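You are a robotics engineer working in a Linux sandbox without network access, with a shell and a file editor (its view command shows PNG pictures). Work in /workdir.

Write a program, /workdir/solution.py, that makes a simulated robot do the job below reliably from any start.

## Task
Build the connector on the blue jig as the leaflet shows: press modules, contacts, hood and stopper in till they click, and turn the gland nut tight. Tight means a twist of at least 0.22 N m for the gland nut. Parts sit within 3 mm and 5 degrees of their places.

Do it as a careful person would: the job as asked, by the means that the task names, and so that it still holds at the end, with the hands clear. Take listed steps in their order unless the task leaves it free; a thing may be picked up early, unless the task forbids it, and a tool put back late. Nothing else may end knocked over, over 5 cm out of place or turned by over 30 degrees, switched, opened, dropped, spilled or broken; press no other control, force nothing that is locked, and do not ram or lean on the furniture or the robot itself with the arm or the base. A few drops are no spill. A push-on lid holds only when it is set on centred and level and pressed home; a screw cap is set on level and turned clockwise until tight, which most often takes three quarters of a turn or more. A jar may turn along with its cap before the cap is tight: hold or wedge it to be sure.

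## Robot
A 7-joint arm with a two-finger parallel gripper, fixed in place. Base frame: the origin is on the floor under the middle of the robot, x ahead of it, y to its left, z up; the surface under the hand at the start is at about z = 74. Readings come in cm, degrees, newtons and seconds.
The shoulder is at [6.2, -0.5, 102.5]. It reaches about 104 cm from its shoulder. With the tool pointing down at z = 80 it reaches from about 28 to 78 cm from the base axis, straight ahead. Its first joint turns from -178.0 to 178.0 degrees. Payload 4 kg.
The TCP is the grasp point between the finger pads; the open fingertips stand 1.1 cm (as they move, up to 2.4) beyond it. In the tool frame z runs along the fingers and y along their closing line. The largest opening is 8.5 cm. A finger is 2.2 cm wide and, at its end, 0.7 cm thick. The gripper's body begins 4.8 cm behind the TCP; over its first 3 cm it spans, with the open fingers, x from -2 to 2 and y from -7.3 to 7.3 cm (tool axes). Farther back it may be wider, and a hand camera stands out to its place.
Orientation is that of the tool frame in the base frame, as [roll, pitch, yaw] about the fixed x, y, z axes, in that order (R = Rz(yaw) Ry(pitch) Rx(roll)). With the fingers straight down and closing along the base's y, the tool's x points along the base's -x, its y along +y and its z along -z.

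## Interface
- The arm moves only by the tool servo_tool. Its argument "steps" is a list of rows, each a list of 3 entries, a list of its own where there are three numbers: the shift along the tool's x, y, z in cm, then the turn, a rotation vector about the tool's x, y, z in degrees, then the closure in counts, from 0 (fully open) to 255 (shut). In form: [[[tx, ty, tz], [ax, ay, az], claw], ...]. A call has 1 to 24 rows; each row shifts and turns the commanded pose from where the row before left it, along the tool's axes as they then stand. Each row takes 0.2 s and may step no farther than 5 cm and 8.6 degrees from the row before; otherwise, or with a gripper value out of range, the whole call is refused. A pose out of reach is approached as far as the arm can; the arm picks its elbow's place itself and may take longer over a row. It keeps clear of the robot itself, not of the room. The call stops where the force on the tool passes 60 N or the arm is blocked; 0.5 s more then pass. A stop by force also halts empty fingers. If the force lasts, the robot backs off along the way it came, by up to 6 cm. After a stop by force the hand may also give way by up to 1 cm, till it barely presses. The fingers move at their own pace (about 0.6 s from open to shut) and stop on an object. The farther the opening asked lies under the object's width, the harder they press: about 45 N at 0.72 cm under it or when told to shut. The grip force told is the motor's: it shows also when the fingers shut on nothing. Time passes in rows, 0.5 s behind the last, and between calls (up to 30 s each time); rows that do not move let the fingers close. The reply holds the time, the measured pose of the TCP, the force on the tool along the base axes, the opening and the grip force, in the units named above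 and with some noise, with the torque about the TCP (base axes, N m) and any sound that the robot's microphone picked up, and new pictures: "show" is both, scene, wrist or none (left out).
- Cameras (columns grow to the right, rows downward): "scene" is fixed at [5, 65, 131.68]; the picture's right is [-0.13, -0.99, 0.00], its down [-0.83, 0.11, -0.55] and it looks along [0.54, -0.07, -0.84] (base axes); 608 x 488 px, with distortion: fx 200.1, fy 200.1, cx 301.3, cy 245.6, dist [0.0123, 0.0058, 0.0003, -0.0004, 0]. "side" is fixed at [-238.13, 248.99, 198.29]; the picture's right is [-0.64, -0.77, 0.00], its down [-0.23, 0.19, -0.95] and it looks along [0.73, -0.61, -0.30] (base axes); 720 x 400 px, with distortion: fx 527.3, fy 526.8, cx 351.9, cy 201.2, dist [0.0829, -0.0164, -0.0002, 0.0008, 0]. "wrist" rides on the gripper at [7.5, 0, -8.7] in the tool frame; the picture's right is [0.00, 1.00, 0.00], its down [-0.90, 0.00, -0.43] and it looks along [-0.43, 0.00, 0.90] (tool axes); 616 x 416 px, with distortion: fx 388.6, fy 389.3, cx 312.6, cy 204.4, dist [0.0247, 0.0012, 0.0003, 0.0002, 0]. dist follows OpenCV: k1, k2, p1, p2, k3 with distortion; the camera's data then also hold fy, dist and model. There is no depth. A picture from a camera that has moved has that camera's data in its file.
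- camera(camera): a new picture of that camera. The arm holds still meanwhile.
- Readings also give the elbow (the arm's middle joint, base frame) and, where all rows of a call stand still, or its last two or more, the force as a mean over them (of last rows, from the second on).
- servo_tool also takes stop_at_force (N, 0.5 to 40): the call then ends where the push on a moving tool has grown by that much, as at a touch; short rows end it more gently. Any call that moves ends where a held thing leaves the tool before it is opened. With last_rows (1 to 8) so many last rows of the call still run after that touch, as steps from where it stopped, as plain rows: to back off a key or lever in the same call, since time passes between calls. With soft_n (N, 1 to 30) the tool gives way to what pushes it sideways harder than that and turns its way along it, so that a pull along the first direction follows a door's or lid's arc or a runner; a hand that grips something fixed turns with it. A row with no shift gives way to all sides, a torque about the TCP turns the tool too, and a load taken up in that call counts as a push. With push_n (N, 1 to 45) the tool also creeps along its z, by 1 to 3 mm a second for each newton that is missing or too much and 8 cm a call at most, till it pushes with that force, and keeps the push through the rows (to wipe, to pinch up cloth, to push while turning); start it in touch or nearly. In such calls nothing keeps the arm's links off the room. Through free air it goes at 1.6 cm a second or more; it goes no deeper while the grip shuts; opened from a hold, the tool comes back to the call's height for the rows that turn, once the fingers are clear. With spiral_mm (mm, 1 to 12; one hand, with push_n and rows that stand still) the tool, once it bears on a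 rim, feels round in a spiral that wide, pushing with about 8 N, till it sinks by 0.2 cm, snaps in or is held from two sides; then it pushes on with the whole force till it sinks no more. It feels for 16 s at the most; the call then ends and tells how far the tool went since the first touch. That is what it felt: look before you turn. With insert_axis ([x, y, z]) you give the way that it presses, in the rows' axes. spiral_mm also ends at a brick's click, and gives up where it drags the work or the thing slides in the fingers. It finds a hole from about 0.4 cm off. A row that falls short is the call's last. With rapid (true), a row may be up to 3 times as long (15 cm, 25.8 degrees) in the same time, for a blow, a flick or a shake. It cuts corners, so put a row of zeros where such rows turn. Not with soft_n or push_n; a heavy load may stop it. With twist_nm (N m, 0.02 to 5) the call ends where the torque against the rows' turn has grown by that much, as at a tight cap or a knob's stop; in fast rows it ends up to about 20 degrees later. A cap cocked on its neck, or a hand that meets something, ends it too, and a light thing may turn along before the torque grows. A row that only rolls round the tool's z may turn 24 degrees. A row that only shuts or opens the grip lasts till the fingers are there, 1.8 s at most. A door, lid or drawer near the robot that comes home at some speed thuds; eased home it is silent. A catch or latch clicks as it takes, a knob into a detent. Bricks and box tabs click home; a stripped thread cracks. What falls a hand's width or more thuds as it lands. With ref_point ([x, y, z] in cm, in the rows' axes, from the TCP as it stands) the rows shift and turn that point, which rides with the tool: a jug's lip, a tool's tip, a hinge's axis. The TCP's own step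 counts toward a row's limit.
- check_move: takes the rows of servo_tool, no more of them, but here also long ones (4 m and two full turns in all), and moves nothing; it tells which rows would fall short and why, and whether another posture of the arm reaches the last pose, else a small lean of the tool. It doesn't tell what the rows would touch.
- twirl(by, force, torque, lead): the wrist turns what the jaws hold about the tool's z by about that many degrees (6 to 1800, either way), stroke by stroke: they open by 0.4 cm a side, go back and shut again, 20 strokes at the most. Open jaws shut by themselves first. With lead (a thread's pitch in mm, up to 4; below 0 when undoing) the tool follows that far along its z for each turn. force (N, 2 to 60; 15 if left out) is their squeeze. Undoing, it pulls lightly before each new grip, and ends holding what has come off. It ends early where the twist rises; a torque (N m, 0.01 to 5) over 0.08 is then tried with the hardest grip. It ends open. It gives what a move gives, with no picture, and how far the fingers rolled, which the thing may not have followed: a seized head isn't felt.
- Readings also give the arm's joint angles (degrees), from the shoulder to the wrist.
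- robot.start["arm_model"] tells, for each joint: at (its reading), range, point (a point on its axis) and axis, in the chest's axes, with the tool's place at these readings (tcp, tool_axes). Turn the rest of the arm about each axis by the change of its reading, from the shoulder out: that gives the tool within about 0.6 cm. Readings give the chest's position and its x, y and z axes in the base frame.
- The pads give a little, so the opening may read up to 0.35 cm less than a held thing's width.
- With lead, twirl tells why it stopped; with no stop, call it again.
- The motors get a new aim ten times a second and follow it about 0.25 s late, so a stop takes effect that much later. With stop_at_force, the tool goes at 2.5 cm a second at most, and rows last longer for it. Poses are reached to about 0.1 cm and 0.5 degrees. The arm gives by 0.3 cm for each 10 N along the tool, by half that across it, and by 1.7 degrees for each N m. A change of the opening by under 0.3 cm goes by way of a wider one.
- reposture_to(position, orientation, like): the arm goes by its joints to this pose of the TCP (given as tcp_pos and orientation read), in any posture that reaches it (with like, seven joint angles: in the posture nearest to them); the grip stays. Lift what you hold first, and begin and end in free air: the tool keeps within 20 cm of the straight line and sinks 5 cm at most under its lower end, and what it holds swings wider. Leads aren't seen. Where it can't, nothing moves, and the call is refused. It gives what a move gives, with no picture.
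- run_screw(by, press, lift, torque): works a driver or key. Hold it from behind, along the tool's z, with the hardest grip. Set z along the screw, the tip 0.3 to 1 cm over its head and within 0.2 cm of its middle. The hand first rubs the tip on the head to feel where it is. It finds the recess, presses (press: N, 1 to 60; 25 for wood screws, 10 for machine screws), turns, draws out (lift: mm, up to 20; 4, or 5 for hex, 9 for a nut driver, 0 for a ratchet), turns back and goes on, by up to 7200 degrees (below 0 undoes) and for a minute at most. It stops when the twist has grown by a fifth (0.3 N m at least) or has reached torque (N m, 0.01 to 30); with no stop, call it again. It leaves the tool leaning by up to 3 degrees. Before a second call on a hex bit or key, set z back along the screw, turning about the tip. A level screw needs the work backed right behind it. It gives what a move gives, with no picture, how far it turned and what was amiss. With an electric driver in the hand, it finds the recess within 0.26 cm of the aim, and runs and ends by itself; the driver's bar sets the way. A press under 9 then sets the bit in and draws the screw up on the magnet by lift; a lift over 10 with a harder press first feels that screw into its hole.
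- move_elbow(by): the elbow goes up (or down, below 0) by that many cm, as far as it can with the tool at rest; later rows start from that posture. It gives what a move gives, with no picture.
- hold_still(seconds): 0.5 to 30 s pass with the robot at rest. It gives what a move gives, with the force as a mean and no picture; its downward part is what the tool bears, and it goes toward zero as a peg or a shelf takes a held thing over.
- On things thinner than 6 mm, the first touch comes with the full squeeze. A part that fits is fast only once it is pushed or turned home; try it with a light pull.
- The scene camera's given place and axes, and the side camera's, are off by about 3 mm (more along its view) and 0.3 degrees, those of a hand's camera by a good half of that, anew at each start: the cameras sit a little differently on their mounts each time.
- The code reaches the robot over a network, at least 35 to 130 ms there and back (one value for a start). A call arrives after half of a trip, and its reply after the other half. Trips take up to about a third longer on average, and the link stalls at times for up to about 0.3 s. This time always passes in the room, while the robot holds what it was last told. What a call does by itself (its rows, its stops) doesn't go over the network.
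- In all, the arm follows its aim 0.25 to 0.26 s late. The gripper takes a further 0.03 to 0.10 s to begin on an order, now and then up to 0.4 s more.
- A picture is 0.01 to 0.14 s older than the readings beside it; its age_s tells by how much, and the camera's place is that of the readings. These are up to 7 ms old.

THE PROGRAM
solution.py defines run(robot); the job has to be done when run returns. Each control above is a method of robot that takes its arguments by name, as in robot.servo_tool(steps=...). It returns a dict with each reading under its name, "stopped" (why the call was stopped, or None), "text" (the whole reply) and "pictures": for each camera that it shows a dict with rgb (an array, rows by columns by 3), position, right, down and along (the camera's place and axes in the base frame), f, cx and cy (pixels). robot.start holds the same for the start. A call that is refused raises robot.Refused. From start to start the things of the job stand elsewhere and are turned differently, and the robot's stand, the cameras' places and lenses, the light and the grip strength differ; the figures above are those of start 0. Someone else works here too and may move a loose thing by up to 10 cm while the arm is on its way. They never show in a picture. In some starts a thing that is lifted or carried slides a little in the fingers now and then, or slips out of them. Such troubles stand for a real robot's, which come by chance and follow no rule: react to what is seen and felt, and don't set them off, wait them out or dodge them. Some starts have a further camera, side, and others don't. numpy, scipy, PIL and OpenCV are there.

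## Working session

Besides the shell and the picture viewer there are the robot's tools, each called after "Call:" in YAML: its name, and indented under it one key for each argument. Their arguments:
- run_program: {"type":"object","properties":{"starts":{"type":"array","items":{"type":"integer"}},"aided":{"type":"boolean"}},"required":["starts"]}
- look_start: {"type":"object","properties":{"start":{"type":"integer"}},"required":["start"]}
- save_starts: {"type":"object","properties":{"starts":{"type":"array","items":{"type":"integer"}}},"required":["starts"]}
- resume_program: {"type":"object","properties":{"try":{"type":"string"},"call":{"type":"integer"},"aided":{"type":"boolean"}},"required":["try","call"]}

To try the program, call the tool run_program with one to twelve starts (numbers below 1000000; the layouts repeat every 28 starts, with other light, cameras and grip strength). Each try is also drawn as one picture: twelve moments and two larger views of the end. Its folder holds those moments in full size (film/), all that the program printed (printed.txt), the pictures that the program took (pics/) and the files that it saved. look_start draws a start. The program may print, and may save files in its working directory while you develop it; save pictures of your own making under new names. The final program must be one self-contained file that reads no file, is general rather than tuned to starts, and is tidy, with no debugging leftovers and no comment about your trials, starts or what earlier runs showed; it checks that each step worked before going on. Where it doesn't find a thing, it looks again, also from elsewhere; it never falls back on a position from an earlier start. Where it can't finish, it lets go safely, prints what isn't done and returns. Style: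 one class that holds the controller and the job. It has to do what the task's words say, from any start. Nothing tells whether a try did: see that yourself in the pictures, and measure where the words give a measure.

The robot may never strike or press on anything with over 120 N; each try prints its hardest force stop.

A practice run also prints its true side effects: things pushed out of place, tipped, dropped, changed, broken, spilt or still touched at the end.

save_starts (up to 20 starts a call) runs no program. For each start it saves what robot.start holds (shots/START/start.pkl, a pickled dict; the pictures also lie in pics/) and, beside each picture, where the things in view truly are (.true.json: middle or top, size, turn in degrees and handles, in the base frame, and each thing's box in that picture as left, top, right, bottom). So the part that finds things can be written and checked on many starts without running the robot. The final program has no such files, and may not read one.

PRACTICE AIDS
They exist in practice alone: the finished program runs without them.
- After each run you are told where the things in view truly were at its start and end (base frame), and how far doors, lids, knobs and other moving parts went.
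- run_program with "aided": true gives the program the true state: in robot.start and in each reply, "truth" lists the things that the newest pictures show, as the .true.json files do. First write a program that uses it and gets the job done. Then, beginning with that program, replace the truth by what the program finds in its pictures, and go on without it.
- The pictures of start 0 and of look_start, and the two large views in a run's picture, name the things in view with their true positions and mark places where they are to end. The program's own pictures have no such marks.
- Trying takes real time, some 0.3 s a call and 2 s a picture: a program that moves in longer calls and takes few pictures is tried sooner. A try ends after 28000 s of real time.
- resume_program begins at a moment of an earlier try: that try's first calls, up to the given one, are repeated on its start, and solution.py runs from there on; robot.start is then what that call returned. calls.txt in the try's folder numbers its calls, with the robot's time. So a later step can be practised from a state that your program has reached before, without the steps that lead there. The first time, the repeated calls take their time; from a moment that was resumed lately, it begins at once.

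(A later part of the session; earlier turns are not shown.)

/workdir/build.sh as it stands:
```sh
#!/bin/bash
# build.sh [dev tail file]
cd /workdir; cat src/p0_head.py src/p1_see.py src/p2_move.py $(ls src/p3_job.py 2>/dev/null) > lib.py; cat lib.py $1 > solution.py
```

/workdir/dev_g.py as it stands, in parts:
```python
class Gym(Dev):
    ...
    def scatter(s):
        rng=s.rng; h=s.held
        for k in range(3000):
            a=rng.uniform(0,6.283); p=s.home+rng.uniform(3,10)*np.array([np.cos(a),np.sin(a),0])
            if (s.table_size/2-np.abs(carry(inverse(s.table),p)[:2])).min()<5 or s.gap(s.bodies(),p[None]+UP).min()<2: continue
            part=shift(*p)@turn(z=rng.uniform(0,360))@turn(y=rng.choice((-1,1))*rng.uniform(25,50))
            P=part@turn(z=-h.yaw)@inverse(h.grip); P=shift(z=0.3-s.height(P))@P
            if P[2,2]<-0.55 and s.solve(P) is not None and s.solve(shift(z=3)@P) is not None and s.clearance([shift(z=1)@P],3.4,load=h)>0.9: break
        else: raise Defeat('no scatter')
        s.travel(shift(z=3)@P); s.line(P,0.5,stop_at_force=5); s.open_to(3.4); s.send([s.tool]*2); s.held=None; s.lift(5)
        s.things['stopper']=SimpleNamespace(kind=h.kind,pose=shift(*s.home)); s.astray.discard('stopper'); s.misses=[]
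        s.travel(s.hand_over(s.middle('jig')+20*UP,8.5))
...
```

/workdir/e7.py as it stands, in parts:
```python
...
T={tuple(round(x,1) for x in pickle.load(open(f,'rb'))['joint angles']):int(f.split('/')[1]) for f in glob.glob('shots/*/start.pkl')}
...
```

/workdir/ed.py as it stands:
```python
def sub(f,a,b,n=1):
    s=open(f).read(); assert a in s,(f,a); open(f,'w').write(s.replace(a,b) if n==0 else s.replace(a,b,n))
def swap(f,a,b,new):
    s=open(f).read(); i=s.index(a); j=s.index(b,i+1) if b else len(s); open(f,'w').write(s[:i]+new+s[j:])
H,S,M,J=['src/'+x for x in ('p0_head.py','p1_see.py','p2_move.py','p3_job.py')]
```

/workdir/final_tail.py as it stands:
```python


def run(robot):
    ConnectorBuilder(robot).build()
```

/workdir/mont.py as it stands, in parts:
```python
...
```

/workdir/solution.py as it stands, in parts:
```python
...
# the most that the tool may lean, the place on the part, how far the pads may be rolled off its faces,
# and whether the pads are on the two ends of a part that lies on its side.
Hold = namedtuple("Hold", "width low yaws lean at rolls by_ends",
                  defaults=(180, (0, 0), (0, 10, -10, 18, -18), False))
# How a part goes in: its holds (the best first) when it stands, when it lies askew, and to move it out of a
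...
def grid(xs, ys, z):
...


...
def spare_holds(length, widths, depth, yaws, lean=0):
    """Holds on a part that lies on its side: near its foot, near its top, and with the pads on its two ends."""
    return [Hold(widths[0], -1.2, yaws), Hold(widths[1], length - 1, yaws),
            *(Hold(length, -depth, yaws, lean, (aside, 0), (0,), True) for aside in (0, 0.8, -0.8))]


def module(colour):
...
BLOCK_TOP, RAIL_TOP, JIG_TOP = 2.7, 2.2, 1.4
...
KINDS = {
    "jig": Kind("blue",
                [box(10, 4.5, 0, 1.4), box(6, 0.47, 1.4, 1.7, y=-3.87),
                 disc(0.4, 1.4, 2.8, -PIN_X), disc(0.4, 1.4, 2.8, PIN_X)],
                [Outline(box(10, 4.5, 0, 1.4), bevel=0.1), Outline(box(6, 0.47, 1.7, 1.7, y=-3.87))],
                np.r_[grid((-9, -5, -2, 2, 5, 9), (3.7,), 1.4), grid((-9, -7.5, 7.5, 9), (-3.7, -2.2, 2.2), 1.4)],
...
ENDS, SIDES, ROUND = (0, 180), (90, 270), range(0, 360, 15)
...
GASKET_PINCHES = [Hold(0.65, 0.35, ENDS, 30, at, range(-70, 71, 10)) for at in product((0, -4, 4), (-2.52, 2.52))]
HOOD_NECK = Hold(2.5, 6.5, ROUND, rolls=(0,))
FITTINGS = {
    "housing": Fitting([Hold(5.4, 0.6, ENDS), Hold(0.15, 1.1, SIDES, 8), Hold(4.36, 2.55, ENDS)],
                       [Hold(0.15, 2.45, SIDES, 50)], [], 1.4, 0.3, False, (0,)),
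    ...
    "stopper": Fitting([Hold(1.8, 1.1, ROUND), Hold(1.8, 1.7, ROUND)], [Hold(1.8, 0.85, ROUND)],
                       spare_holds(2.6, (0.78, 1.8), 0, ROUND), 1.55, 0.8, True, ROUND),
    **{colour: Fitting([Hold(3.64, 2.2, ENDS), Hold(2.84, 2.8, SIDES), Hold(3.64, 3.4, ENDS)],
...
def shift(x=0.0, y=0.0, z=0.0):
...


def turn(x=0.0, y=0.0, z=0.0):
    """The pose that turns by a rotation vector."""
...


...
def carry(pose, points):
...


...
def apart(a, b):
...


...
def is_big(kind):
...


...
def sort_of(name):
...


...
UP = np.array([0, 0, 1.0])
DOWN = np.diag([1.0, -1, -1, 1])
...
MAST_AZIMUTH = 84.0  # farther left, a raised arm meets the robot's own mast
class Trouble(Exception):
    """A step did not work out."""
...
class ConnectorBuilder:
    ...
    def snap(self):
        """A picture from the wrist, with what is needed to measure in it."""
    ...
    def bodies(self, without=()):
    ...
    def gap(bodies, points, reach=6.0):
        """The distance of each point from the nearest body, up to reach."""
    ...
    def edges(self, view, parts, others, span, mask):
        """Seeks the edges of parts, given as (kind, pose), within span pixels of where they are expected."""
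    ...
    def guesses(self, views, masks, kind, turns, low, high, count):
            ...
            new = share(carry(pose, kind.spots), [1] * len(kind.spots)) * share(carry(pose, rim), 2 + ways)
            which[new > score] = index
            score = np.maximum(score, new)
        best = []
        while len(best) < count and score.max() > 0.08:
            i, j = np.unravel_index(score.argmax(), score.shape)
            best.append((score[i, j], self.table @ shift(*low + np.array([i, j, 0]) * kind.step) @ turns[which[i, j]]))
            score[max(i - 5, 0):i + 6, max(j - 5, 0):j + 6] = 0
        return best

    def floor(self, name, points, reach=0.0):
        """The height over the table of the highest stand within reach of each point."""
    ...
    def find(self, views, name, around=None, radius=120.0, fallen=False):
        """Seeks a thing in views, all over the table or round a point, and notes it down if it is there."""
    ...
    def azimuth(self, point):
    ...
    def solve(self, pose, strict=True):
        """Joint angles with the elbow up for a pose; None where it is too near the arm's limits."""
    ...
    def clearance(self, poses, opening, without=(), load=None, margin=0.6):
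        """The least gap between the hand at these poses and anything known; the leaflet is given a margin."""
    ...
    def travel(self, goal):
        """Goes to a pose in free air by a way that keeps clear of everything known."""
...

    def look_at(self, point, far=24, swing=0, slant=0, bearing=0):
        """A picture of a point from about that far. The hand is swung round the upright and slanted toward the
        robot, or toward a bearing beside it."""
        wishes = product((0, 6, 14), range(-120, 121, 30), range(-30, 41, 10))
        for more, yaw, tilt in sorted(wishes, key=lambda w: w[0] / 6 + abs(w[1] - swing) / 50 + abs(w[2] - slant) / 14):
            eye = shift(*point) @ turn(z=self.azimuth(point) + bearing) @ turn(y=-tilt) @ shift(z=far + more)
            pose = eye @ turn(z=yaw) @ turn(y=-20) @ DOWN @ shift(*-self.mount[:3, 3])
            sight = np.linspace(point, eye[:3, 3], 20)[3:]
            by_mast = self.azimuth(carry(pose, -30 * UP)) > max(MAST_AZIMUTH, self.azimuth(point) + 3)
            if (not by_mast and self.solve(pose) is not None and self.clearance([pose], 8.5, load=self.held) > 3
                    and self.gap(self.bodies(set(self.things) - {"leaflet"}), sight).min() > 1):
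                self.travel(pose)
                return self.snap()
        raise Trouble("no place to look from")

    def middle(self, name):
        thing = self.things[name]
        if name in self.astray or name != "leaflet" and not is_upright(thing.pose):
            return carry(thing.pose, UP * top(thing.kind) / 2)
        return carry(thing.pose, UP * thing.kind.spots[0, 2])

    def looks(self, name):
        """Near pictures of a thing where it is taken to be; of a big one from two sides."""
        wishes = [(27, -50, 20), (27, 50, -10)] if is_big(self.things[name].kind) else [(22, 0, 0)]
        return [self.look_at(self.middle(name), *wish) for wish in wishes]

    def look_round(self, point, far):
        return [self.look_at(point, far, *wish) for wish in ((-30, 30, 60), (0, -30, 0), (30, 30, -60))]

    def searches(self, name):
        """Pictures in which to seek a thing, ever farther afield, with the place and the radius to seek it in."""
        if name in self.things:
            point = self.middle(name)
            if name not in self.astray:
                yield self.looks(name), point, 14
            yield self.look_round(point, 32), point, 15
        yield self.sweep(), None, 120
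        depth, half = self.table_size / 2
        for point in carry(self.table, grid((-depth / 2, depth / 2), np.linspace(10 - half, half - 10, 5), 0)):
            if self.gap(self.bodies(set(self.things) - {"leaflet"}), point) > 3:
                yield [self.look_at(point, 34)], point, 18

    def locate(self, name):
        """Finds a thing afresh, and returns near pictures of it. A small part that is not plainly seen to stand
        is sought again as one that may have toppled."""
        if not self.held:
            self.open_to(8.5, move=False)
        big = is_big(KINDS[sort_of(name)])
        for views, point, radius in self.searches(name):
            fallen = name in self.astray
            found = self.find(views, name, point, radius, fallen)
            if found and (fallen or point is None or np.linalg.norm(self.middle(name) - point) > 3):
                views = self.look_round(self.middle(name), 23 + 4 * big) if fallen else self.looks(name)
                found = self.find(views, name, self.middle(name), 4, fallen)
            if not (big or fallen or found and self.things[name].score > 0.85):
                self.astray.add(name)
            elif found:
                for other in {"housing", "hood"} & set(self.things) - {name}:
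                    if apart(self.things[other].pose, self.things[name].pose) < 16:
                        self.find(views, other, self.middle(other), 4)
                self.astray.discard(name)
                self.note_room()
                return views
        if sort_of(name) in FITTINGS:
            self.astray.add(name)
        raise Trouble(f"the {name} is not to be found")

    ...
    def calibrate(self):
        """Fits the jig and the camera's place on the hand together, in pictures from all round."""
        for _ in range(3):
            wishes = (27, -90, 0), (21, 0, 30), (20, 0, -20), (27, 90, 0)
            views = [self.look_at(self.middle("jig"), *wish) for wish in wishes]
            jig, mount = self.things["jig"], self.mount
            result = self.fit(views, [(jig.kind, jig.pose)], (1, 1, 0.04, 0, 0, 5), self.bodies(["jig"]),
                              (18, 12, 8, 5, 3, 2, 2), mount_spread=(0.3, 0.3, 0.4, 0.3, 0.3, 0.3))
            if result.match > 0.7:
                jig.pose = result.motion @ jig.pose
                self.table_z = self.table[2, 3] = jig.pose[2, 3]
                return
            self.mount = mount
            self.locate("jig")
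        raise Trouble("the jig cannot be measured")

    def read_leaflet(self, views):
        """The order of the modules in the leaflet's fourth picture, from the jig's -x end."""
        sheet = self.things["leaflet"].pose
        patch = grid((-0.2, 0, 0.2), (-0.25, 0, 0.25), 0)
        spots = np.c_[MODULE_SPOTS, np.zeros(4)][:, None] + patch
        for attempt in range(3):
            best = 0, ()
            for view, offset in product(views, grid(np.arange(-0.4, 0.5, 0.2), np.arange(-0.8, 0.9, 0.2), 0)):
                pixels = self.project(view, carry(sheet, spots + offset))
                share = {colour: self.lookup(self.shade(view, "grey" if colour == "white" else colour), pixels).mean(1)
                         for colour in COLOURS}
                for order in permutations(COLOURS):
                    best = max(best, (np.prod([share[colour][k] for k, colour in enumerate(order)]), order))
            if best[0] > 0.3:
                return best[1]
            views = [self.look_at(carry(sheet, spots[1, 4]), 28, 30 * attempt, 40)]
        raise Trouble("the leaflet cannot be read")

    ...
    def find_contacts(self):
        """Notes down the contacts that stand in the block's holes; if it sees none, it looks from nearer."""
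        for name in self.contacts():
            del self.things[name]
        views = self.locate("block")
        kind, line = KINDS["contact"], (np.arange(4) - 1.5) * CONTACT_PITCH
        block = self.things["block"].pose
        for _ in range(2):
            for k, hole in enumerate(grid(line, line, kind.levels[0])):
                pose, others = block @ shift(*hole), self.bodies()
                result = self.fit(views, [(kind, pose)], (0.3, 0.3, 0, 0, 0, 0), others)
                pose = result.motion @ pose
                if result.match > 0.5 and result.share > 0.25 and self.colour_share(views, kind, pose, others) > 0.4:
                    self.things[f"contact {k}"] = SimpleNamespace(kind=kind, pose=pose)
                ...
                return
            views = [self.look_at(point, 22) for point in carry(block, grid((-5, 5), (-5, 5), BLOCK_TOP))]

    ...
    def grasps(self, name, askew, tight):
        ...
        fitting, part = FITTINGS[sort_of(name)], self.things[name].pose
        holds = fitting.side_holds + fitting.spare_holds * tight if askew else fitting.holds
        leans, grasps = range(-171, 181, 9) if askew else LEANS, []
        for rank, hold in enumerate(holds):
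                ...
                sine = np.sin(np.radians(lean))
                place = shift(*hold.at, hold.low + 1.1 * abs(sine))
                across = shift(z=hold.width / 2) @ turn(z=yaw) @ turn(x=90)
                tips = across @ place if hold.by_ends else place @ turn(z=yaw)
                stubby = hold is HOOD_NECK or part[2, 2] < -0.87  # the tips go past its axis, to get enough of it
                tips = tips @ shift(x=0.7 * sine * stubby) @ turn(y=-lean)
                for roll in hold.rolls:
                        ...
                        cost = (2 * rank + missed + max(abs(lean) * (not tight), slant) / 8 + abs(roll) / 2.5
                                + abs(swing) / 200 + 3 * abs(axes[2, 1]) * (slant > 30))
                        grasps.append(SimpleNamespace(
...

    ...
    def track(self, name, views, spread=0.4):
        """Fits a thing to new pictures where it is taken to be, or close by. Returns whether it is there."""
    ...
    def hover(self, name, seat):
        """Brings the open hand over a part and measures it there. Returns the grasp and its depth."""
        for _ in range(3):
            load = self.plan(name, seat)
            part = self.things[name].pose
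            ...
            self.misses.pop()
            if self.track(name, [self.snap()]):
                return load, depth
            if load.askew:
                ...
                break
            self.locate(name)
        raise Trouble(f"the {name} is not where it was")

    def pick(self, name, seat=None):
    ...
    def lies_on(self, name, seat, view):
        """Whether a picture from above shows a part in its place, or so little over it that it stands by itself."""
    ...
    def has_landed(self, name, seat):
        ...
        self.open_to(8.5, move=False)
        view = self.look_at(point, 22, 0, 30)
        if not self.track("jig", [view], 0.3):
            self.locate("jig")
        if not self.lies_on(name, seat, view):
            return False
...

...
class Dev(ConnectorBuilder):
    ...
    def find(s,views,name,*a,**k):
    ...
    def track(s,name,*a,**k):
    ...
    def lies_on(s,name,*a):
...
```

```bash
cd /workdir && cp final_v2.py solution.py && cat > gy.py <<'EOF'
import sys,glob,re
for d in sorted(glob.glob(f'runs/{sys.argv[1]}*')):
    print(d[5:]); plan=track=None; T=open(d+'/trace.txt').read().split('== CK stopper',1)[-1]
    for l in T.split('\n'):
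        if l.startswith(' plan'): plan=l[14:].replace(' cpu','|').split('|')[0]
        elif l.startswith(' track stopper'): track=re.sub(r' s\d\S+ \[.*?\]','',l[15:],1); track=re.sub(r' +',' ',re.sub(r'yaw \S+ ','',track))
        elif l.startswith(' PICKED') or l.startswith(' TROUBLE'):
            bad='TROUBLE' in l
            if plan and (bad or len(sys.argv)>2): print('  ','XX' if bad else 'ok',plan,'|',track,l[9:45] if bad else '')
            plan=None
EOF
python gy.py 041 all | grep -v "lean 0 roll 0 tight 0" | cut -c1-200
```

```text
041_start0
041_start1
   ok (1.8, 0.85) yaw 180 lean -45 roll 0 tight 0 slant 45 cost 7.78 | True m1.00 [13.65 70.89 74.85] err [ 0.05 -0.01 -0.05] tilt 90.0/90 
   ok (1.8, 0.85) yaw 0 lean 90 roll 0 tight 0 slant 0 cost 24.61 | True m0.97 [14.7 70.73 74.85] err [ 0. -0.07 -0.05] tilt 90.0/90 
   ok (1.8, 0.85) yaw 180 lean -45 roll 0 tight 0 slant 45 cost 7.72 | True m1.00 [28.28 63.47 74.85] err [ 0.08 -0.03 -0.05] tilt 90.0/90 
   ok (1.8, 0.85) yaw 0 lean 81 roll 0 tight 0 slant 9 cost 24.03 | True m0.93 [16.69 67.61 74.85] err [-0.11 0.01 -0.05] tilt 90.0/90 
   ok (1.8, 0.85) yaw 180 lean -45 roll 0 tight 0 slant 45 cost 7.59 | True m0.93 [28.6 63.2 74.86] err [ 0. -0. -0.04] tilt 90.0/90 
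   XX (1.8, 1.1) yaw 45 lean 8 roll 0 tight 0 slant 8 cost 1.07 | True m0.70 [20.24 71.7 75.27] err [ 0.04 0.5 -0.03] tilt 0.0/180 the fingers did not shut on the stop
   XX (1.8, 0.85) yaw 345 lean -135 roll 0 tight 0 slant 45 cost 31.05 | True m0.95 [20.33 71.23 75.3 ] err [0.03 0.03 0. ] tilt 180.0/180 the fingers did not shut on the stop
   ok (1.8, 0.85) yaw 45 lean -135 roll 0 tight 0 slant 45 cost 33.76 | True m0.86 [21.18 71.41 75.28] err [-0.02 0.01 -0.02] tilt 180.0/180 
   ok (1.8, 0.85) yaw 180 lean -45 roll 0 tight 0 slant 45 cost 10.90 | True m1.00 [40.9 21.86 74.88] err [ 0.1 0.06 -0.02] tilt 90.0/90 
041_start13
   ok (1.8, 1.1) yaw 30 lean 16 roll 0 tight 0 slant 16 cost 2.03 | True m0.95 [28.88 74.47 75.3 ] err [-0.02 -0.03 0. ] tilt 0.0/0 
   ok (1.8, 0.85) yaw 180 lean -63 roll 0 tight 0 slant 27 cost 21.82 | True m0.97 [25.87 75.58 74.92] err [-0.03 -0.02 0.02] tilt 90.0/90 
   ok (1.8, 0.85) yaw 180 lean -45 roll 0 tight 0 slant 45 cost 7.87 | True m1.00 [30.05 48.02 74.92] err [-0.05 0.02 0.02] tilt 90.0/90 
   ok (1.8, 0.85) yaw 0 lean 108 roll 0 tight 0 slant 18 cost 27.29 | True m0.93 [31.07 72.34 74.94] err [-0.03 0.04 0.04] tilt 90.0/90 
   ok (1.8, 0.85) yaw 180 lean -54 roll 0 tight 0 slant 36 cost 9.25 | True m0.97 [28.67 48.11 74.91] err [-0.03 0.01 0.01] tilt 90.0/90 
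   XX (1.8, 0.85) yaw 15 lean 99 roll 0 tight 0 slant 17 cost 26.15 | True m0.94 [30.78 73.69 74.91] err [-0.02 -0.01 0.01] tilt 90.0/90 the fingers did not shut on the stop
   ok (1.8, 0.85) yaw 180 lean -108 roll 0 tight 0 slant 18 cost 31.08 | True m0.96 [30.8 73.68 74.94] err [-0. -0.02 0.04] tilt 90.0/90 
   ok (1.8, 0.85) yaw 180 lean -45 roll 0 tight 0 slant 45 cost 10.78 | True m1.00 [30. 49.32 74.9 ] err [-0. 0.02 -0. ] tilt 90.0/90 
   XX (1.8, 1.1) yaw 165 lean -16 roll 0 tight 0 slant 16 cost 4.20 | True m0.57 [40.02 70.68 75.32] err [-0.38 -0.22 0.02] tilt 0.0/180 the fingers did not shut on the stop
041_start14
   ok (1.8, 0.85) yaw 180 lean -54 roll 0 tight 0 slant 36 cost 8.56 | True m0.96 [58.02 40.96 74.9 ] err [ 0.02 -0.04 0. ] tilt 90.0/90 
   XX (1.8, 0.85) yaw 0 lean 90 roll 0 tight 0 slant 0 cost 24.80 | True m0.86 [59.92 41.75 74.88] err [ 0.02 0.05 -0.02] tilt 90.0/90 the fingers did not shut on the stop
   ok (1.8, 0.85) yaw 180 lean -90 roll 0 tight 0 slant 0 cost 28.11 | True m0.96 [59.93 41.69 74.9 ] err [ 0.03 -0.01 0. ] tilt 90.0/90 
   ok (1.8, 0.85) yaw 180 lean -45 roll 0 tight 0 slant 45 cost 10.61 | True m1.00 [58.81 37.46 74.9 ] err [-0.09 -0.04 0. ] tilt 90.0/90 
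   ok (1.8, 0.85) yaw 195 lean -54 roll 0 tight 0 slant 18 cost 9.24 | True m0.94 [57.8 40.63 74.76] err [-0. -0.07 -0.04] tilt 71.4/73 
   ok (1.8, 0.85) yaw 345 lean 54 roll 10 tight 0 slant 19 cost 13.04 | True m0.93 [53.91 40.86 74.81] err [0.01 0.06 0.01] tilt 72.0/73 
041_start15
   ok (1.8, 1.1) yaw 75 lean 16 roll 0 tight 0 slant 16 cost 2.32 | True m0.86 [ 4.56 77.22 75.3 ] err [ 0.06 -0.08 0. ] tilt 0.0/0 
   ok (1.8, 0.85) yaw 180 lean -72 roll 0 tight 0 slant 18 cost 22.25 | True m0.77 [11.19 80.06 74.87] err [-0.01 -0.14 -0.03] tilt 90.0/90 
   ok (1.8, 0.85) yaw 180 lean -45 roll 0 tight 0 slant 45 cost 7.81 | True m1.00 [22.57 49.21 74.88] err [-0.13 0.01 -0.02] tilt 90.0/90 
041_start17
041_start18
   ok (1.8, 1.1) yaw 15 lean 8 roll 0 tight 0 slant 8 cost 1.28 | True m0.96 [38.18 65.88 75.3 ] 
   XX (1.8, 1.1) yaw 60 lean 8 roll 0 tight 0 slant 8 cost 1.28 | False m0.19 [38.25 65.81 75.3 ] no way to hold the stopper
041_start19
   ok (1.8, 1.1) yaw 45 lean 8 roll 0 tight 0 slant 8 cost 1.03 | True m0.96 [62. 49.57 75.3 ] 
   ok (1.8, 0.85) yaw 180 lean -45 roll 0 tight 0 slant 45 cost 7.52 | True m1.00 [65.13 48.89 74.9 ] 
   XX (1.8, 1.1) yaw 45 lean 8 roll 0 tight 0 slant 8 cost 1.07 | True m0.70 [65. 45.15 75.29] the fingers did not shut on the stop
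   ok (1.8, 0.85) yaw 300 lean -135 roll 0 tight 0 slant 45 cost 30.75 | True m0.88 [64.65 44.79 75.33] 
   ok (1.8, 0.85) yaw 180 lean -45 roll 0 tight 0 slant 45 cost 7.95 | True m0.97 [44.17 19.28 74.9 ] 
   ok (1.8, 0.85) yaw 0 lean -126 roll 0 tight 0 slant 54 cost 29.58 | True m0.92 [67.86 50.26 75.31] 
   ok (1.8, 0.85) yaw 180 lean -45 roll 0 tight 0 slant 45 cost 7.88 | True m0.93 [44.22 19.05 74.9 ] 
   ok (1.8, 0.85) yaw 180 lean -63 roll 0 tight 0 slant 27 cost 21.75 | True m1.00 [62.66 44.07 74.9 ] 
   ok (1.8, 0.85) yaw 180 lean -45 roll 0 tight 0 slant 45 cost 7.72 | True m1.00 [43.67 18.85 74.91] 
041_start23
   ok (1.8, 0.85) yaw 0 lean 36 roll 0 tight 0 slant 35 cost 7.04 | True m1.00 [ 5.54 59.44 74.77] 
   ok (1.8, 0.85) yaw 345 lean -126 roll 0 tight 0 slant 54 cost 29.75 | True m0.91 [ 3.05 57.69 75.27] err [ 0.05 -0.01 -0.03] tilt 180.0/180 
   ok (1.8, 0.85) yaw 0 lean 45 roll 0 tight 0 slant 45 cost 8.32 | True m0.87 [ 7.03 55.36 74.86] err [ 0.03 -0.04 -0.04] tilt 90.0/90 
   ok (1.8, 0.85) yaw 180 lean -45 roll 0 tight 0 slant 45 cost 7.88 | True m0.99 [ 8.39 53.96 74.87] err [-0.01 0.06 -0.03] tilt 90.0/90 
   ok (1.8, 0.85) yaw 180 lean -45 roll 0 tight 0 slant 45 cost 7.84 | True m1.00 [ 4.42 57.47 74.87] err [ 0.02 -0.03 -0.03] tilt 90.0/90 
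041_start5
   ok (1.8, 1.1) yaw 45 lean 24 roll 0 tight 0 slant 24 cost 3.22 | True m1.00 [15.44 83.23 75.3 ] err [-0.06 0.03 0. ] tilt 0.0/0 
   XX (1.8, 1.7) yaw 0 lean 16 roll 0 tight 0 slant 16 cost 5.69 | True m0.49 [20.88 75.74 75.26] err [ 0.28 0.24 -0.04] tilt 0.0/180 the fingers did not shut on the stop
   XX (1.8, 0.85) yaw 330 lean -171 roll 10 tight 0 slant 13 cost 38.35 | True m0.89 [20.69 75.42 75.27] err [ 0.09 0.02 -0.03] tilt 180.0/180 the fingers did not shut on the stop
   XX (1.8, 0.85) yaw 135 lean 171 roll -10 tight 0 slant 10 cost 41.64 | False m0.51 [20.31 75.64 75.24] err [ 0.01 0.04 -0.06] tilt 176.2/180 the stopper is not where it was
   XX (1.8, 0.85) yaw 135 lean 171 roll -10 tight 0 slant 10 cost 41.62 | False m0.67 [20.33 75.64 75.25] err [ 0.03 0.04 -0.05] tilt 176.5/180 the stopper is not where it was
   XX (1.8, 0.85) yaw 135 lean 171 roll -10 tight 0 slant 13 cost 41.73 | False m0.63 [20.34 75.61 75.3 ] err [ 0.04 0.01 -0. ] tilt 180.0/180 the stopper is not where it was
   XX (1.8, 0.85) yaw 135 lean 171 roll -10 tight 0 slant 10 cost 41.52 | False m0.51 [20.32 75.63 75.2 ] err [ 0.02 0.03 -0.1 ] tilt 176.4/180 the stopper is not where it was
   XX (1.8, 0.85) yaw 210 lean -171 roll 10 tight 0 slant 13 cost 45.37 | True m0.94 [20.31 75.62 75.27] err [ 0.01 0.02 -0.03] tilt 180.0/180 the fingers did not shut on the stop
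   XX (1.8, 0.85) yaw 105 lean 171 roll -18 tight 0 slant 20 cost 48.70 | True m1.00 [20.11 75.74 75.28] err [ 0.01 -0.06 -0.02] tilt 180.0/180 the fingers did not shut on the stop/workdir/gy.py:6: DeprecationWarning: 'count' is passed as positional argument
  elif l.startswith(' track stopper'): track=re.sub(r' s\d\S+ \[.*?\]','',l[15:],1); track=re.sub(r' +',' ',re.sub(r'yaw \S+ ','',track))
```

```bash
cd /workdir && for s in 1 13 14 5 23; do echo == $s; grep -B4 "TROUBLE the fingers did not" runs/041_start$s/trace.txt | grep -v "^ track\|^ pic" | cut -c1-150; done; grep -v "^  #" runs/041_start18/trace.txt | tail -32 | head -20 | cut -c1-170
```

```text
== 1
  #205 servo 5 {'stop_at_force': 8} p[20.3, 71.45, 79.57] f[0.0, 0.3, -0.8] tq0.02 w3.17 j3 -3.9 j7 10.9   
  #206 servo 6 {'stop_at_force': 6} p[20.31, 71.44, 77.77] f[0.4, 0.5, 0.9] tq-0.01 w3.17 j3 -3.9 j7 10.9   
  #207 servo 1  p[20.31, 71.45, 77.78] f[0.1, -0.2, -0.2] tq-0.01 w0.9 j3 -3.9 j7 10.9   
 TROUBLE the fingers did not shut on the stopper
--
  #224 servo 4 {'stop_at_force': 8} p[17.8, 70.66, 78.52] f[0.3, -0.1, -0.3] tq0.0 w3.23 j3 45.7 j7 -89.2   
  #225 servo 6 {'stop_at_force': 6} p[19.17, 70.94, 77.1] f[-0.1, 0.2, -0.1] tq0.01 w3.23 j3 45.5 j7 -89.1   
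  #226 servo 1  p[19.1, 70.97, 77.24] f[-0.5, -0.5, 1.6] tq-0.01 w0.92 j3 45.5 j7 -89.1   
 TROUBLE the fingers did not shut on the stopper
== 13
  #187 servo 1 {'stop_at_force': 6} p[30.12, 71.22, 82.99] f[-0.1, -0.3, 0.7] tq0.0 w3.19 j3 97.1 j7 -175.8   
  #188 servo 1  p[30.39, 71.52, 82.99] f[-0.4, 0.8, -0.4] tq0.01 w3.19 j3 93.7 j7 -175.7   
  #189 servo 1  p[31.05, 71.43, 82.98] f[0.7, 0.0, 0.6] tq0.01 w3.19 j3 95.7 j7 -175.5   
  #190 servo 1  p[31.11, 71.42, 83.03] f[-0.5, -0.6, 0.0] tq0.01 w0.0 j3 95.7 j7 -175.6   
 TROUBLE the fingers did not shut on the stopper
--
  #269 servo 4 {'stop_at_force': 8} p[39.43, 70.4, 79.89] f[0.6, 0.4, -0.4] tq0.04 w3.11 j3 90.0 j7 -22.8   
  #270 servo 6 {'stop_at_force': 6} p[39.37, 70.44, 77.84] f[-0.1, 0.2, -0.3] tq0.04 w3.11 j3 89.4 j7 -22.3   
  #271 servo 1  p[39.45, 70.34, 77.81] f[0.4, 0.6, 0.5] tq0.01 w3.11 j3 89.4 j7 -22.1   
  #272 servo 1  p[39.45, 70.34, 77.81] f[0.9, 0.1, 0.3] tq-0.02 w0.94 j3 89.4 j7 -22.1   
 TROUBLE the fingers did not shut on the stopper
== 14
  #109 servo 24 {'stop_at_force': 6} p[58.37, 41.69, 82.62] f[-0.5, -0.2, 0.3] tq0.01 w3.24 j3 108.6 j7 -175.3   
  #110 servo 1  p[59.02, 41.83, 82.72] f[0.6, 0.4, 0.4] tq0.02 w3.24 j3 106.1 j7 -175.7   
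  #111 servo 1  p[59.27, 41.65, 82.62] f[-0.2, -0.7, -0.2] tq0.03 w3.24 j3 107.1 j7 -175.5   
  #112 servo 1  p[59.23, 41.76, 82.62] f[0.1, 0.0, -0.4] tq-0.01 w0.03 j3 106.9 j7 -175.4   
 TROUBLE the fingers did not shut on the stopper
--
  #189 servo 4 {'stop_at_force': 8} p[58.71, 40.49, 79.61] f[0.0, -0.6, -0.5] tq0.01 w3.14 j3 37.7 j7 -156.2   
  #190 servo 6 {'stop_at_force': 6} p[58.71, 40.6, 77.57] f[1.2, 0.3, 0.1] tq-0.03 w3.14 j3 37.5 j7 -155.8   
  #191 servo 1  p[58.66, 40.48, 77.55] f[-0.3, 0.9, 0.6] tq0.01 w3.14 j3 37.5 j7 -155.6   
  #192 servo 1  p[58.72, 40.56, 77.71] f[0.7, 0.4, 3.2] tq-0.03 w1.16 j3 37.6 j7 -155.7   
 TROUBLE the fingers did not shut on the stopper
== 5
  #47 servo 4 {'stop_at_force': 8} p[20.5, 75.28, 79.76] f[0.4, -0.1, 0.2] tq-0.05 w3.16 j3 25.0 j7 -32.1   
  #48 servo 4 {'stop_at_force': 6} p[20.47, 75.24, 78.39] f[0.8, -0.7, -0.2] tq0.01 w3.16 j3 24.8 j7 -32.2   
  #49 servo 1  p[20.47, 75.26, 78.41] f[1.3, 0.4, 0.6] tq-0.01 w0.88 j3 24.9 j7 -32.7   
 TROUBLE the fingers did not shut on the stopper
--
  #66 servo 4 {'stop_at_force': 8} p[20.89, 74.48, 79.61] f[0.1, -0.3, 0.2] tq0.05 w3.14 j3 14.9 j7 -11.0   
  #67 servo 6 {'stop_at_force': 6} p[20.79, 74.98, 77.87] f[-0.7, 0.0, -0.4] tq-0.02 w3.14 j3 14.7 j7 -11.3   
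  #68 servo 1  p[20.81, 74.99, 77.89] f[0.1, -0.6, 0.8] tq0.03 w0.9 j3 14.4 j7 -11.0   
 TROUBLE the fingers did not shut on the stopper
--
  #293 servo 4 {'stop_at_force': 8} p[20.58, 74.81, 79.51] f[0.0, -0.3, -0.9] tq-0.01 w3.16 j3 11.5 j7 -13.4   
  #294 servo 5 {'stop_at_force': 6} p[20.5, 75.23, 77.92] f[-0.1, 0.0, 0.6] tq-0.03 w3.16 j3 12.2 j7 -13.4   
  #295 servo 1  p[20.52, 75.25, 77.86] f[-0.1, -0.2, 0.7] tq-0.02 w0.93 j3 12.1 j7 -13.4   
 TROUBLE the fingers did not shut on the stopper
--
  #327 servo 4 {'stop_at_force': 8} p[20.59, 74.39, 79.29] f[0.6, -0.7, 0.5] tq-0.03 w3.12 j3 -23.1 j7 146.0   
  #328 servo 5 {'stop_at_force': 6} p[20.39, 74.89, 77.76] f[-0.2, 0.6, -0.8] tq0.04 w3.12 j3 -23.0 j7 146.0   
  #329 servo 1  p[20.35, 75.04, 77.81] f[-0.4, -0.9, -0.2] tq0.03 w3.12 j3 -23.0 j7 146.0   
  #330 servo 1  p[20.53, 75.04, 78.02] f[0.8, -0.3, 1.5] tq-0.04 w0.95 j3 -23.0 j7 146.0   
 TROUBLE the fingers did not shut on the stopper
== 23
  #81 servo 4 {'stop_at_force': 8} p[3.12, 58.23, 79.52] f[1.0, 0.1, 0.6] tq0.0 w3.17 j3 9.1 j7 3.6   
  #82 servo 6 {'stop_at_force': 6} p[3.09, 58.24, 77.5] f[-0.3, 0.6, 0.0] tq-0.02 w3.17 j3 8.7 j7 3.6   
  #83 servo 1  p[3.1, 58.22, 77.61] f[0.5, 0.2, -0.2] tq0.0 w0.92 j3 8.8 j7 3.2   
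 TROUBLE the fingers did not shut on the stopper
 find nut True 0.69 [26.65 61.02 78.  ]
 find grommet True 0.76 [21.47 66.92 78.05] err [-0.03  0.32  0.05] yaw -0.0 tilt 0.0/0
 find stopper True 0.75 [38.2  66.15 75.3 ]
 pic 5  snap<look_at
 pic 6  snap<look_at
 pic 7  snap<look_at
 pic 8  snap<look_at
 calib m0.94 s1.00 [ 0.28 -0.16 -0.05  0.    0.    0.2 ] mount [ 7.41  0.18 -8.84] [-0.07  0.12 -0.09] z 73.95 [35.29 31.16 75.35] err [-0.01 -0.04 -0.05] yaw -0.0 tilt 0
== CK stopper call 23 t=56.2 cpu=13
 plan stopper (1.8, 1.1) yaw 15 lean 8 roll 0 tight 0 slant 8 cost 1.28 cpu 0
 pic 9 stopper snap<hover
 track stopper True m0.96 s0.62 [-0.07  0.08  0.    0.    0.    0.  ] [38.18 65.88 75.3 ]
 PICKED
 pic 10 stopper snap<check_hold
 hold m0.20 s0.68 [ 0.12 -0.01  0.16  0.    2.38  0.  ] moved [0.   0.   0.03] -0.1 [38.09 65.88 78.74]
 READY
== CK stopper call 39 t=97.5 cpu=15
 plan stopper (1.8, 1.1) yaw 60 lean 8 roll 0 tight 0 slant 8 cost 1.28 cpu 0
 pic 11 stopper snap<hover
 track stopper False m0.19 s0.49 [-0.38 -0.69  0.    0.    0.    0.  ] [38.25 65.81 75.3 ]
```

```bash
cd /workdir && grep -v "^  #" runs/041_start18/trace.txt | grep -v "^ pic" | tail -24 | head -8 | cut -c1-170;  grep -A8 "pic 9 " runs/041_start18/trace.txt | cut -c1-150; echo; grep -B22 "#192" runs/041_start14/trace.txt | grep -v "^  #\|^ pic" | cut -c1-170; echo; grep -v "^  #\|^ pic" runs/041_start13/trace.txt | tail -16 | head -9| cut -c1-170; ls runs/041_start18/pics | grep png | tail -12 | tr '\n' ' '
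```

```text
 find block True 0.74 [24.76 59.39 75.35]
 find nut True 0.69 [26.65 61.02 78.  ]
 find grommet True 0.76 [21.47 66.92 78.05] err [-0.03  0.32  0.05] yaw -0.0 tilt 0.0/0
 find stopper True 0.75 [38.2  66.15 75.3 ]
 calib m0.94 s1.00 [ 0.28 -0.16 -0.05  0.    0.    0.2 ] mount [ 7.41  0.18 -8.84] [-0.07  0.12 -0.09] z 73.95 [35.29 31.16 75.35] err [-0.01 -0.04 -0.05] yaw -0.0 tilt 0
== CK stopper call 23 t=56.2 cpu=13
 plan stopper (1.8, 1.1) yaw 15 lean 8 roll 0 tight 0 slant 8 cost 1.28 cpu 0
 track stopper True m0.96 s0.62 [-0.07  0.08  0.    0.    0.    0.  ] [38.18 65.88 75.3 ]
 pic 9 stopper snap<hover
 track stopper True m0.96 s0.62 [-0.07  0.08  0.    0.    0.    0.  ] [38.18 65.88 75.3 ]
  #27 servo 5 {'stop_at_force': 8} p[37.99, 65.59, 79.67] f[-0.2, 0.7, 0.1] tq-0.02 w3.13 j3 4.1 j7 -2.7   
  #28 servo 6 {'stop_at_force': 6} p[37.93, 65.54, 77.7] f[-0.4, -1.0, 0.1] tq0.0 w3.13 j3 4.0 j7 -2.7   
  #29 servo 1  p[37.97, 65.52, 77.73] f[0.4, -0.4, 0.0] tq0.02 w1.78 j3 4.0 j7 -2.6   
  #30 servo 3  p[37.86, 65.51, 81.17] f[-0.1, -0.1, 0.6] tq0.0 w1.78 j3 4.0 j7 -2.8   
 PICKED
 pic 10 stopper snap<check_hold
 hold m0.20 s0.68 [ 0.12 -0.01  0.16  0.    2.38  0.  ] moved [0.   0.   0.03] -0.1 [38.09 65.88 78.74]

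== CK stopper call 179 t=365.3 cpu=40
 plan stopper (1.8, 1.1) yaw 45 lean 0 roll 0 tight 0 slant 0 cost 0.02 cpu 0
 track stopper False m0.12 s0.59 [ 0.04 -0.68  0.    0.    0.    0.  ] [51.27 48.63 75.3 ] err [-6.63  8.13  0.5 ] yaw -0.0 tilt 0.0/73
 find stopper True 0.60 [57.15 41.31 75.3 ] err [-0.75  0.81  0.5 ] yaw 0.0 tilt 0.0/73
 find stopper True 0.89 [58.31 40.18 75.3 ] err [ 0.41 -0.32  0.5 ] yaw 0.0 tilt 0.0/73
 plan stopper (1.8, 1.1) yaw 45 lean 0 roll 0 tight 0 slant 0 cost 0.05 cpu 0
 track stopper True m0.46 s0.68 [0.15 0.5  0.   0.   0.   0.  ] [58.63 40.51 75.3 ] err [0.73 0.01 0.5 ] yaw 0.0 tilt 0.0/73

 track stopper True m0.57 s0.78 [-0.2   0.02  0.    0.    0.    0.  ] [40.02 70.68 75.32] err [-0.38 -0.22  0.02] yaw -0.0 tilt 0.0/180
 TROUBLE the fingers did not shut on the stopper
 find stopper True 0.60 [40.39 70.84 75.32] err [-0.01 -0.06  0.02] yaw -0.0 tilt 180.0/180
 TROUBLE no place to look from
 find stopper True 0.55 [40.36 70.84 75.32] err [-0.04 -0.06  0.02] yaw 0.0 tilt 180.0/180
 TROUBLE no place to look from
 find stopper True 0.53 [40.35 70.87 75.35] err [-0.05 -0.03  0.05] yaw 0.0 tilt 180.0/180
 TROUBLE no place to look from
 find stopper True 0.77 [40.2  70.39 75.36] err [-0.2  -0.51  0.06] yaw -0.0 tilt 0.0/180
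008_wrist.png 011_wrist.png 013_wrist.png 016_wrist.png 023_wrist.png 027_wrist.png 030_wrist.png 034_wrist.png 040_wrist.png 054_wrist.png 056_wrist.png 058_wrist.png 
```

```bash
cd /workdir && python mont.py tmp/a.png 3 0.8 $(ls runs/041_start18/pics/*wrist.png | tail -10 | sed -n '1p;2p;8p;10p') $(ls runs/041_start13/pics/*wrist.png | tail -1) $(ls runs/041_start5/pics/*wrist.png | tail -2 | head -1)
```

```text
(no output)
```

View /workdir/tmp/a.png

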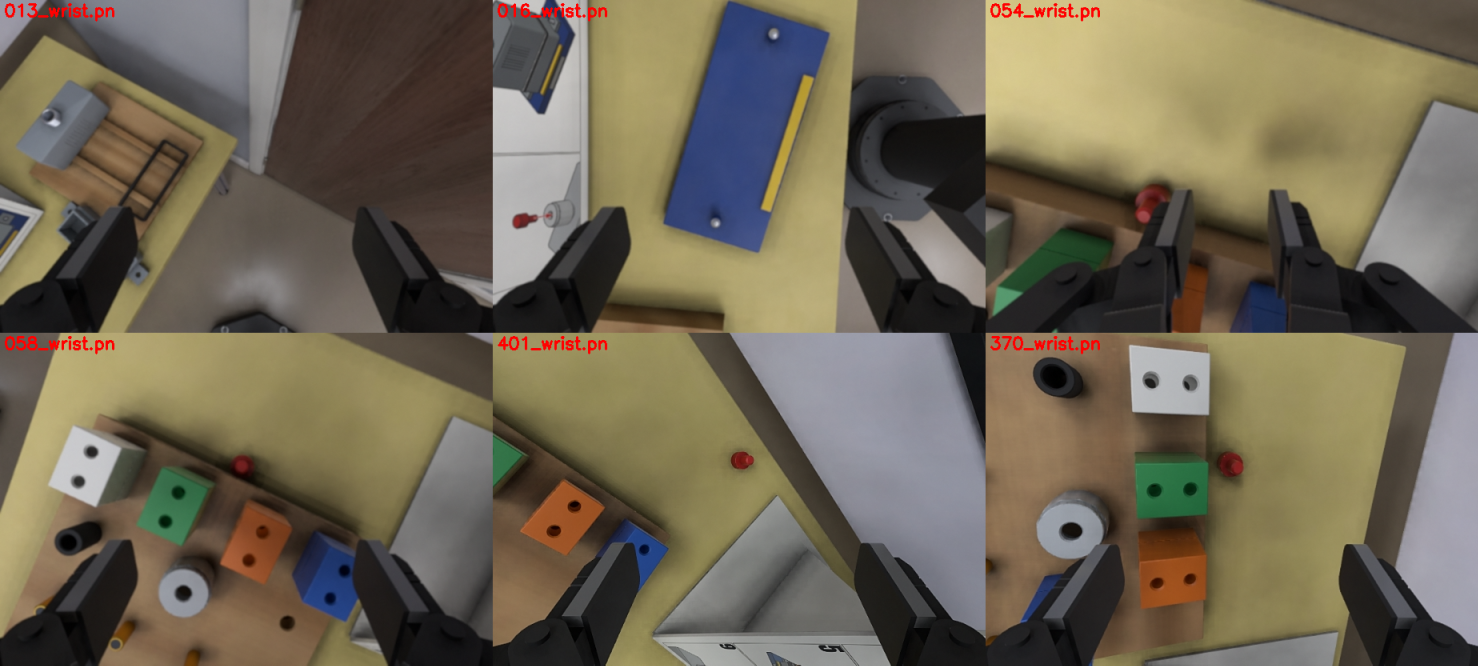

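```bash
cd /workdir && export OMP_NUM_THREADS=1 OPENBLAS_NUM_THREADS=1 && python - <<'EOF'
exec(open('ed.py').read())
# --- holds
sub(H,'''# and whether the pads are on the two ends of a part that lies on its side.
Hold = namedtuple("Hold", "width low yaws lean at rolls by_ends",
                  defaults=(180, (0, 0), (0, 10, -10, 18, -18), False))''','''# whether the pads are on the two ends of a part that lies on its side, and how far they are set off sideways.
Hold = namedtuple("Hold", "width low yaws lean at rolls by_ends aside",
                  defaults=(180, (0, 0), (0, 10, -10, 18, -18), False, 0))''')
sub(H,'''    """Holds on a part that lies on its side: near its foot, near its top, and with the pads on its two ends."""
    return [Hold(widths[0], -1.2, yaws), Hold(widths[1], length - 1, yaws),
            *(Hold(length, -depth, yaws, lean, (aside, 0), (0,), True) for aside in (0, 0.8, -0.8))]''','''    """Holds on a part that lies on its side: near its foot, near its top, and with the pads on its two ends.
    One that stands against something is held with the pads' edges."""
    return [Hold(widths[0], -1.2, yaws), Hold(widths[1], length - 1, yaws),
            *(Hold(length, -depth, yaws, lean, rolls=(0,), by_ends=True, aside=aside) for aside in (0, 0.8, -0.8)),
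            *(Hold(widths[1], length - 1, yaws, 18, aside=aside) for aside in (0.55, -0.55))]''')
sub(H,'''HOOD_NECK = Hold(2.5, 6.5, ROUND, rolls=(0,))
''','''HOOD_NECK = Hold(2.5, 6.5, ROUND, rolls=(0,))
STEM_HOLDS = [Hold(0.9, 0.75, ROUND, aside=aside) for aside in (0, 0.55, -0.55)]  # on a stopper that stands on its head
''')
sub(H,"spare_holds(2.6, (0.78, 1.8), 0, ROUND)","spare_holds(2.6, (0.9, 1.8), 0, ROUND)")
sub(J,'''        holds = fitting.side_holds + fitting.spare_holds * tight if askew else fitting.holds
''','''        upended = part[2, 2] < -0.87
        by_stem = upended and name == "stopper"
        holds = STEM_HOLDS if by_stem else fitting.side_holds + fitting.spare_holds * tight if askew else fitting.holds
''')
sub(J,"place = shift(*hold.at, hold.low + 1.1 * abs(sine))","place = shift(*hold.at, hold.low + (-1.1 if by_stem else 1.1) * abs(sine))")
sub(J,'''                stubby = hold is HOOD_NECK or part[2, 2] < -0.87  # the tips go past its axis, to get enough of it
                tips = tips @ shift(x=0.7 * sine * stubby) @ turn(y=-lean)''','''                stubby = hold is HOOD_NECK or upended  # the tips go past its axis, to get enough of it
                tips = tips @ shift(x=hold.aside + 0.7 * sine * stubby) @ turn(y=-lean)''')
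sub(J,'''                                + abs(swing) / 200 + 3 * abs(axes[2, 1]) * (slant > 30))''','''                                + max(abs(swing) / 200, abs(swing) / 5 - 26) + 3 * abs(axes[2, 1]) * (slant > 30))''')
sub(J,'''                return best
        raise Trouble(f"no way to hold the {name}")''','''                return best
        self.astray.add(name)
        raise Trouble(f"no way to hold the {name}")''')
# --- looking
swap(J,"    def look_at(self","    def middle(self",'''    def viewpoint(self, point, far, swing=0, slant=0, bearing=0):
        """A pose from which to see a point from about that far, if there is one. The hand is swung round the upright
        and slanted toward the robot, or toward a bearing beside it."""
        wishes = product((0, 6, 14), range(-120, 121, 30), range(-30, 41, 10))
        for more, yaw, tilt in sorted(wishes, key=lambda w: w[0] / 6 + abs(w[1] - swing) / 50 + abs(w[2] - slant) / 14):
            eye = shift(*point) @ turn(z=self.azimuth(point) + bearing) @ turn(y=-tilt) @ shift(z=far + more)
            pose = eye @ turn(z=yaw) @ turn(y=-20) @ DOWN @ shift(*-self.mount[:3, 3])
            sight = np.linspace(point, eye[:3, 3], 20)[3:]
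            by_mast = self.azimuth(carry(pose, -30 * UP)) > max(MAST_AZIMUTH, self.azimuth(point) + 3)
            if (not by_mast and self.solve(pose) is not None and self.clearance([pose], 8.5, load=self.held) > 3
                    and self.gap(self.bodies(set(self.things) - {"leaflet"}), sight).min() > 1):
                return pose
        return None

    def look_at(self, point, *wishes):
        """Pictures of a point, from as many of the viewpoints wished for as there is room for."""
        views = []
        for wish in wishes:
            pose = self.viewpoint(point, *wish)
            if pose is not None:
                self.travel(pose)
                views.append(self.snap())
        return views

''')
sub(J,"        return [self.look_at(self.middle(name), *wish) for wish in wishes]","        return self.look_at(self.middle(name), *wishes)")
sub(J,"        return [self.look_at(point, far, *wish) for wish in ((-30, 30, 60), (0, -30, 0), (30, 30, -60))]","        return self.look_at(point, (far, -30, 30, 60), (far, 0, -30, 0), (far, 30, 30, -60))")
sub(J,"yield [self.look_at(point, 34)], point, 18","yield self.look_at(point, (34,)), point, 18")
sub(J,'''        big = is_big(KINDS[sort_of(name)])
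        for views, point, radius in self.searches(name):
            fallen = name in self.astray
            found = self.find(views, name, point, radius, fallen)
            if found and (fallen or point is None or np.linalg.norm(self.middle(name) - point) > 3):
                views = self.look_round(self.middle(name), 23 + 4 * big) if fallen else self.looks(name)
''','''        if name == "stopper":  # from above, it looks the same either end up
            self.astray.add(name)
        big = is_big(KINDS[sort_of(name)])
        for views, point, radius in self.searches(name):
            fallen = name in self.astray
            found = views and self.find(views, name, point, radius, fallen)
            if found and (fallen or point is None or np.linalg.norm(self.middle(name) - point) > 3):
                near = self.look_round(self.middle(name), 23 + 4 * big) if fallen else self.looks(name)
                views = near if len(near) > 2 * fallen else views + near
''')
sub(J,'''            wishes = (27, -90, 0), (21, 0, 30), (20, 0, -20), (27, 90, 0)
            views = [self.look_at(self.middle("jig"), *wish) for wish in wishes]
''','''            views = self.look_at(self.middle("jig"), (27, -90, 0), (21, 0, 30), (20, 0, -20), (27, 90, 0))
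''')
sub(J,"views = [self.look_at(carry(sheet, spots[1, 4]), 28, 30 * attempt, 40)]","views = self.look_at(carry(sheet, spots[1, 4]), (28, 30 * attempt, 40))")
sub(J,"            views = [self.look_at(point, 22) for point in carry(block, grid((-5, 5), (-5, 5), BLOCK_TOP))]","            quarters = carry(block, grid((-5, 5), (-5, 5), BLOCK_TOP))\n            views = [view for point in quarters for view in self.look_at(point, (22,))]")
sub(J,'''        view = self.look_at(point, 22, 0, 30)
        if not self.track("jig", [view], 0.3):
            self.locate("jig")
        if not self.lies_on(name, seat, view):''','''        views = self.look_at(point, (22, 0, 30))
        if not self.track("jig", views, 0.3):
            self.locate("jig")
        if not views or not self.lies_on(name, seat, views[0]):''')
# --- hover
sub(J,'''        """Brings the open hand over a part and measures it there. Returns the grasp and its depth."""
        for _ in range(3):''','''        """Brings the open hand over a part and measures it there. Returns the grasp and its depth."""
        confirmed = False
        for _ in range(3):''')
sub(J,"            if self.track(name, [self.snap()]):\n                return load, depth","            if self.track(name, [self.snap()]) or confirmed:\n                return load, depth")
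sub(J,'''            self.locate(name)
        raise Trouble(f"the {name} is not where it was")''','''            self.locate(name)
            confirmed = apart(self.things[name].pose, part) < 0.3
        raise Trouble(f"the {name} is not where it was")''')
sub('dev_g.py',".min()<5 or",".min()<3.5 or"); sub('dev_g.py',"range(3000)","range(20000)"); sub('dev_g.py',"load=h)>0.9","load=h)>0.5")
EOF
grep -n "look_at" src/*.py dev*.py | grep -v "def " | cut -c1-150; ./build.sh final_tail.py; awk 'length>120' solution.py; cp final_v2.py solution.py; python t68.py | sort -n | cut -c1-20 | tr '\n' ';'
```

```text
src/p3_job.py:34:        return self.look_at(self.middle(name), *wishes)
src/p3_job.py:37:        return self.look_at(point, (far, -30, 30, 60), (far, 0, -30, 0), (far, 30, 30, -60))
src/p3_job.py:50:                yield self.look_at(point, (34,)), point, 18
src/p3_job.py:107:            views = self.look_at(self.middle("jig"), (27, -90, 0), (21, 0, 30), (20, 0, -20), (27, 90, 0))
src/p3_job.py:134:            views = self.look_at(carry(sheet, spots[1, 4]), (28, 30 * attempt, 40))
src/p3_job.py:157:            views = [view for point in quarters for view in self.look_at(point, (22,))]
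src/p3_job.py:666:        views = self.look_at(point, (22, 0, 30))
0 031_start0 [ 4. 71;1 030_start1 [ 7. 66;2 028_start2 [11. 41;3 039_start3 [ 8. 55;5 037_start61 [16. 8;6 037_start6 [39. 58;7 039_start7 [63. 37;8 039_start8 [28. 38;9 039_start9 [17. 37;10 027_start10 [43. ;11 037_start11 [20. ;12 039_start12 [33. ;13 029_start13 [29. ;14 030_start14 [51. ;15 037_start15 [ 5. ;16 031_start16 [24. ;17 037_start17 [ 5. ;19 031_start19 [62. ;20 031_start20 [22. ;21 031_start21 [50. ;25 037_start81 [20. ;
```

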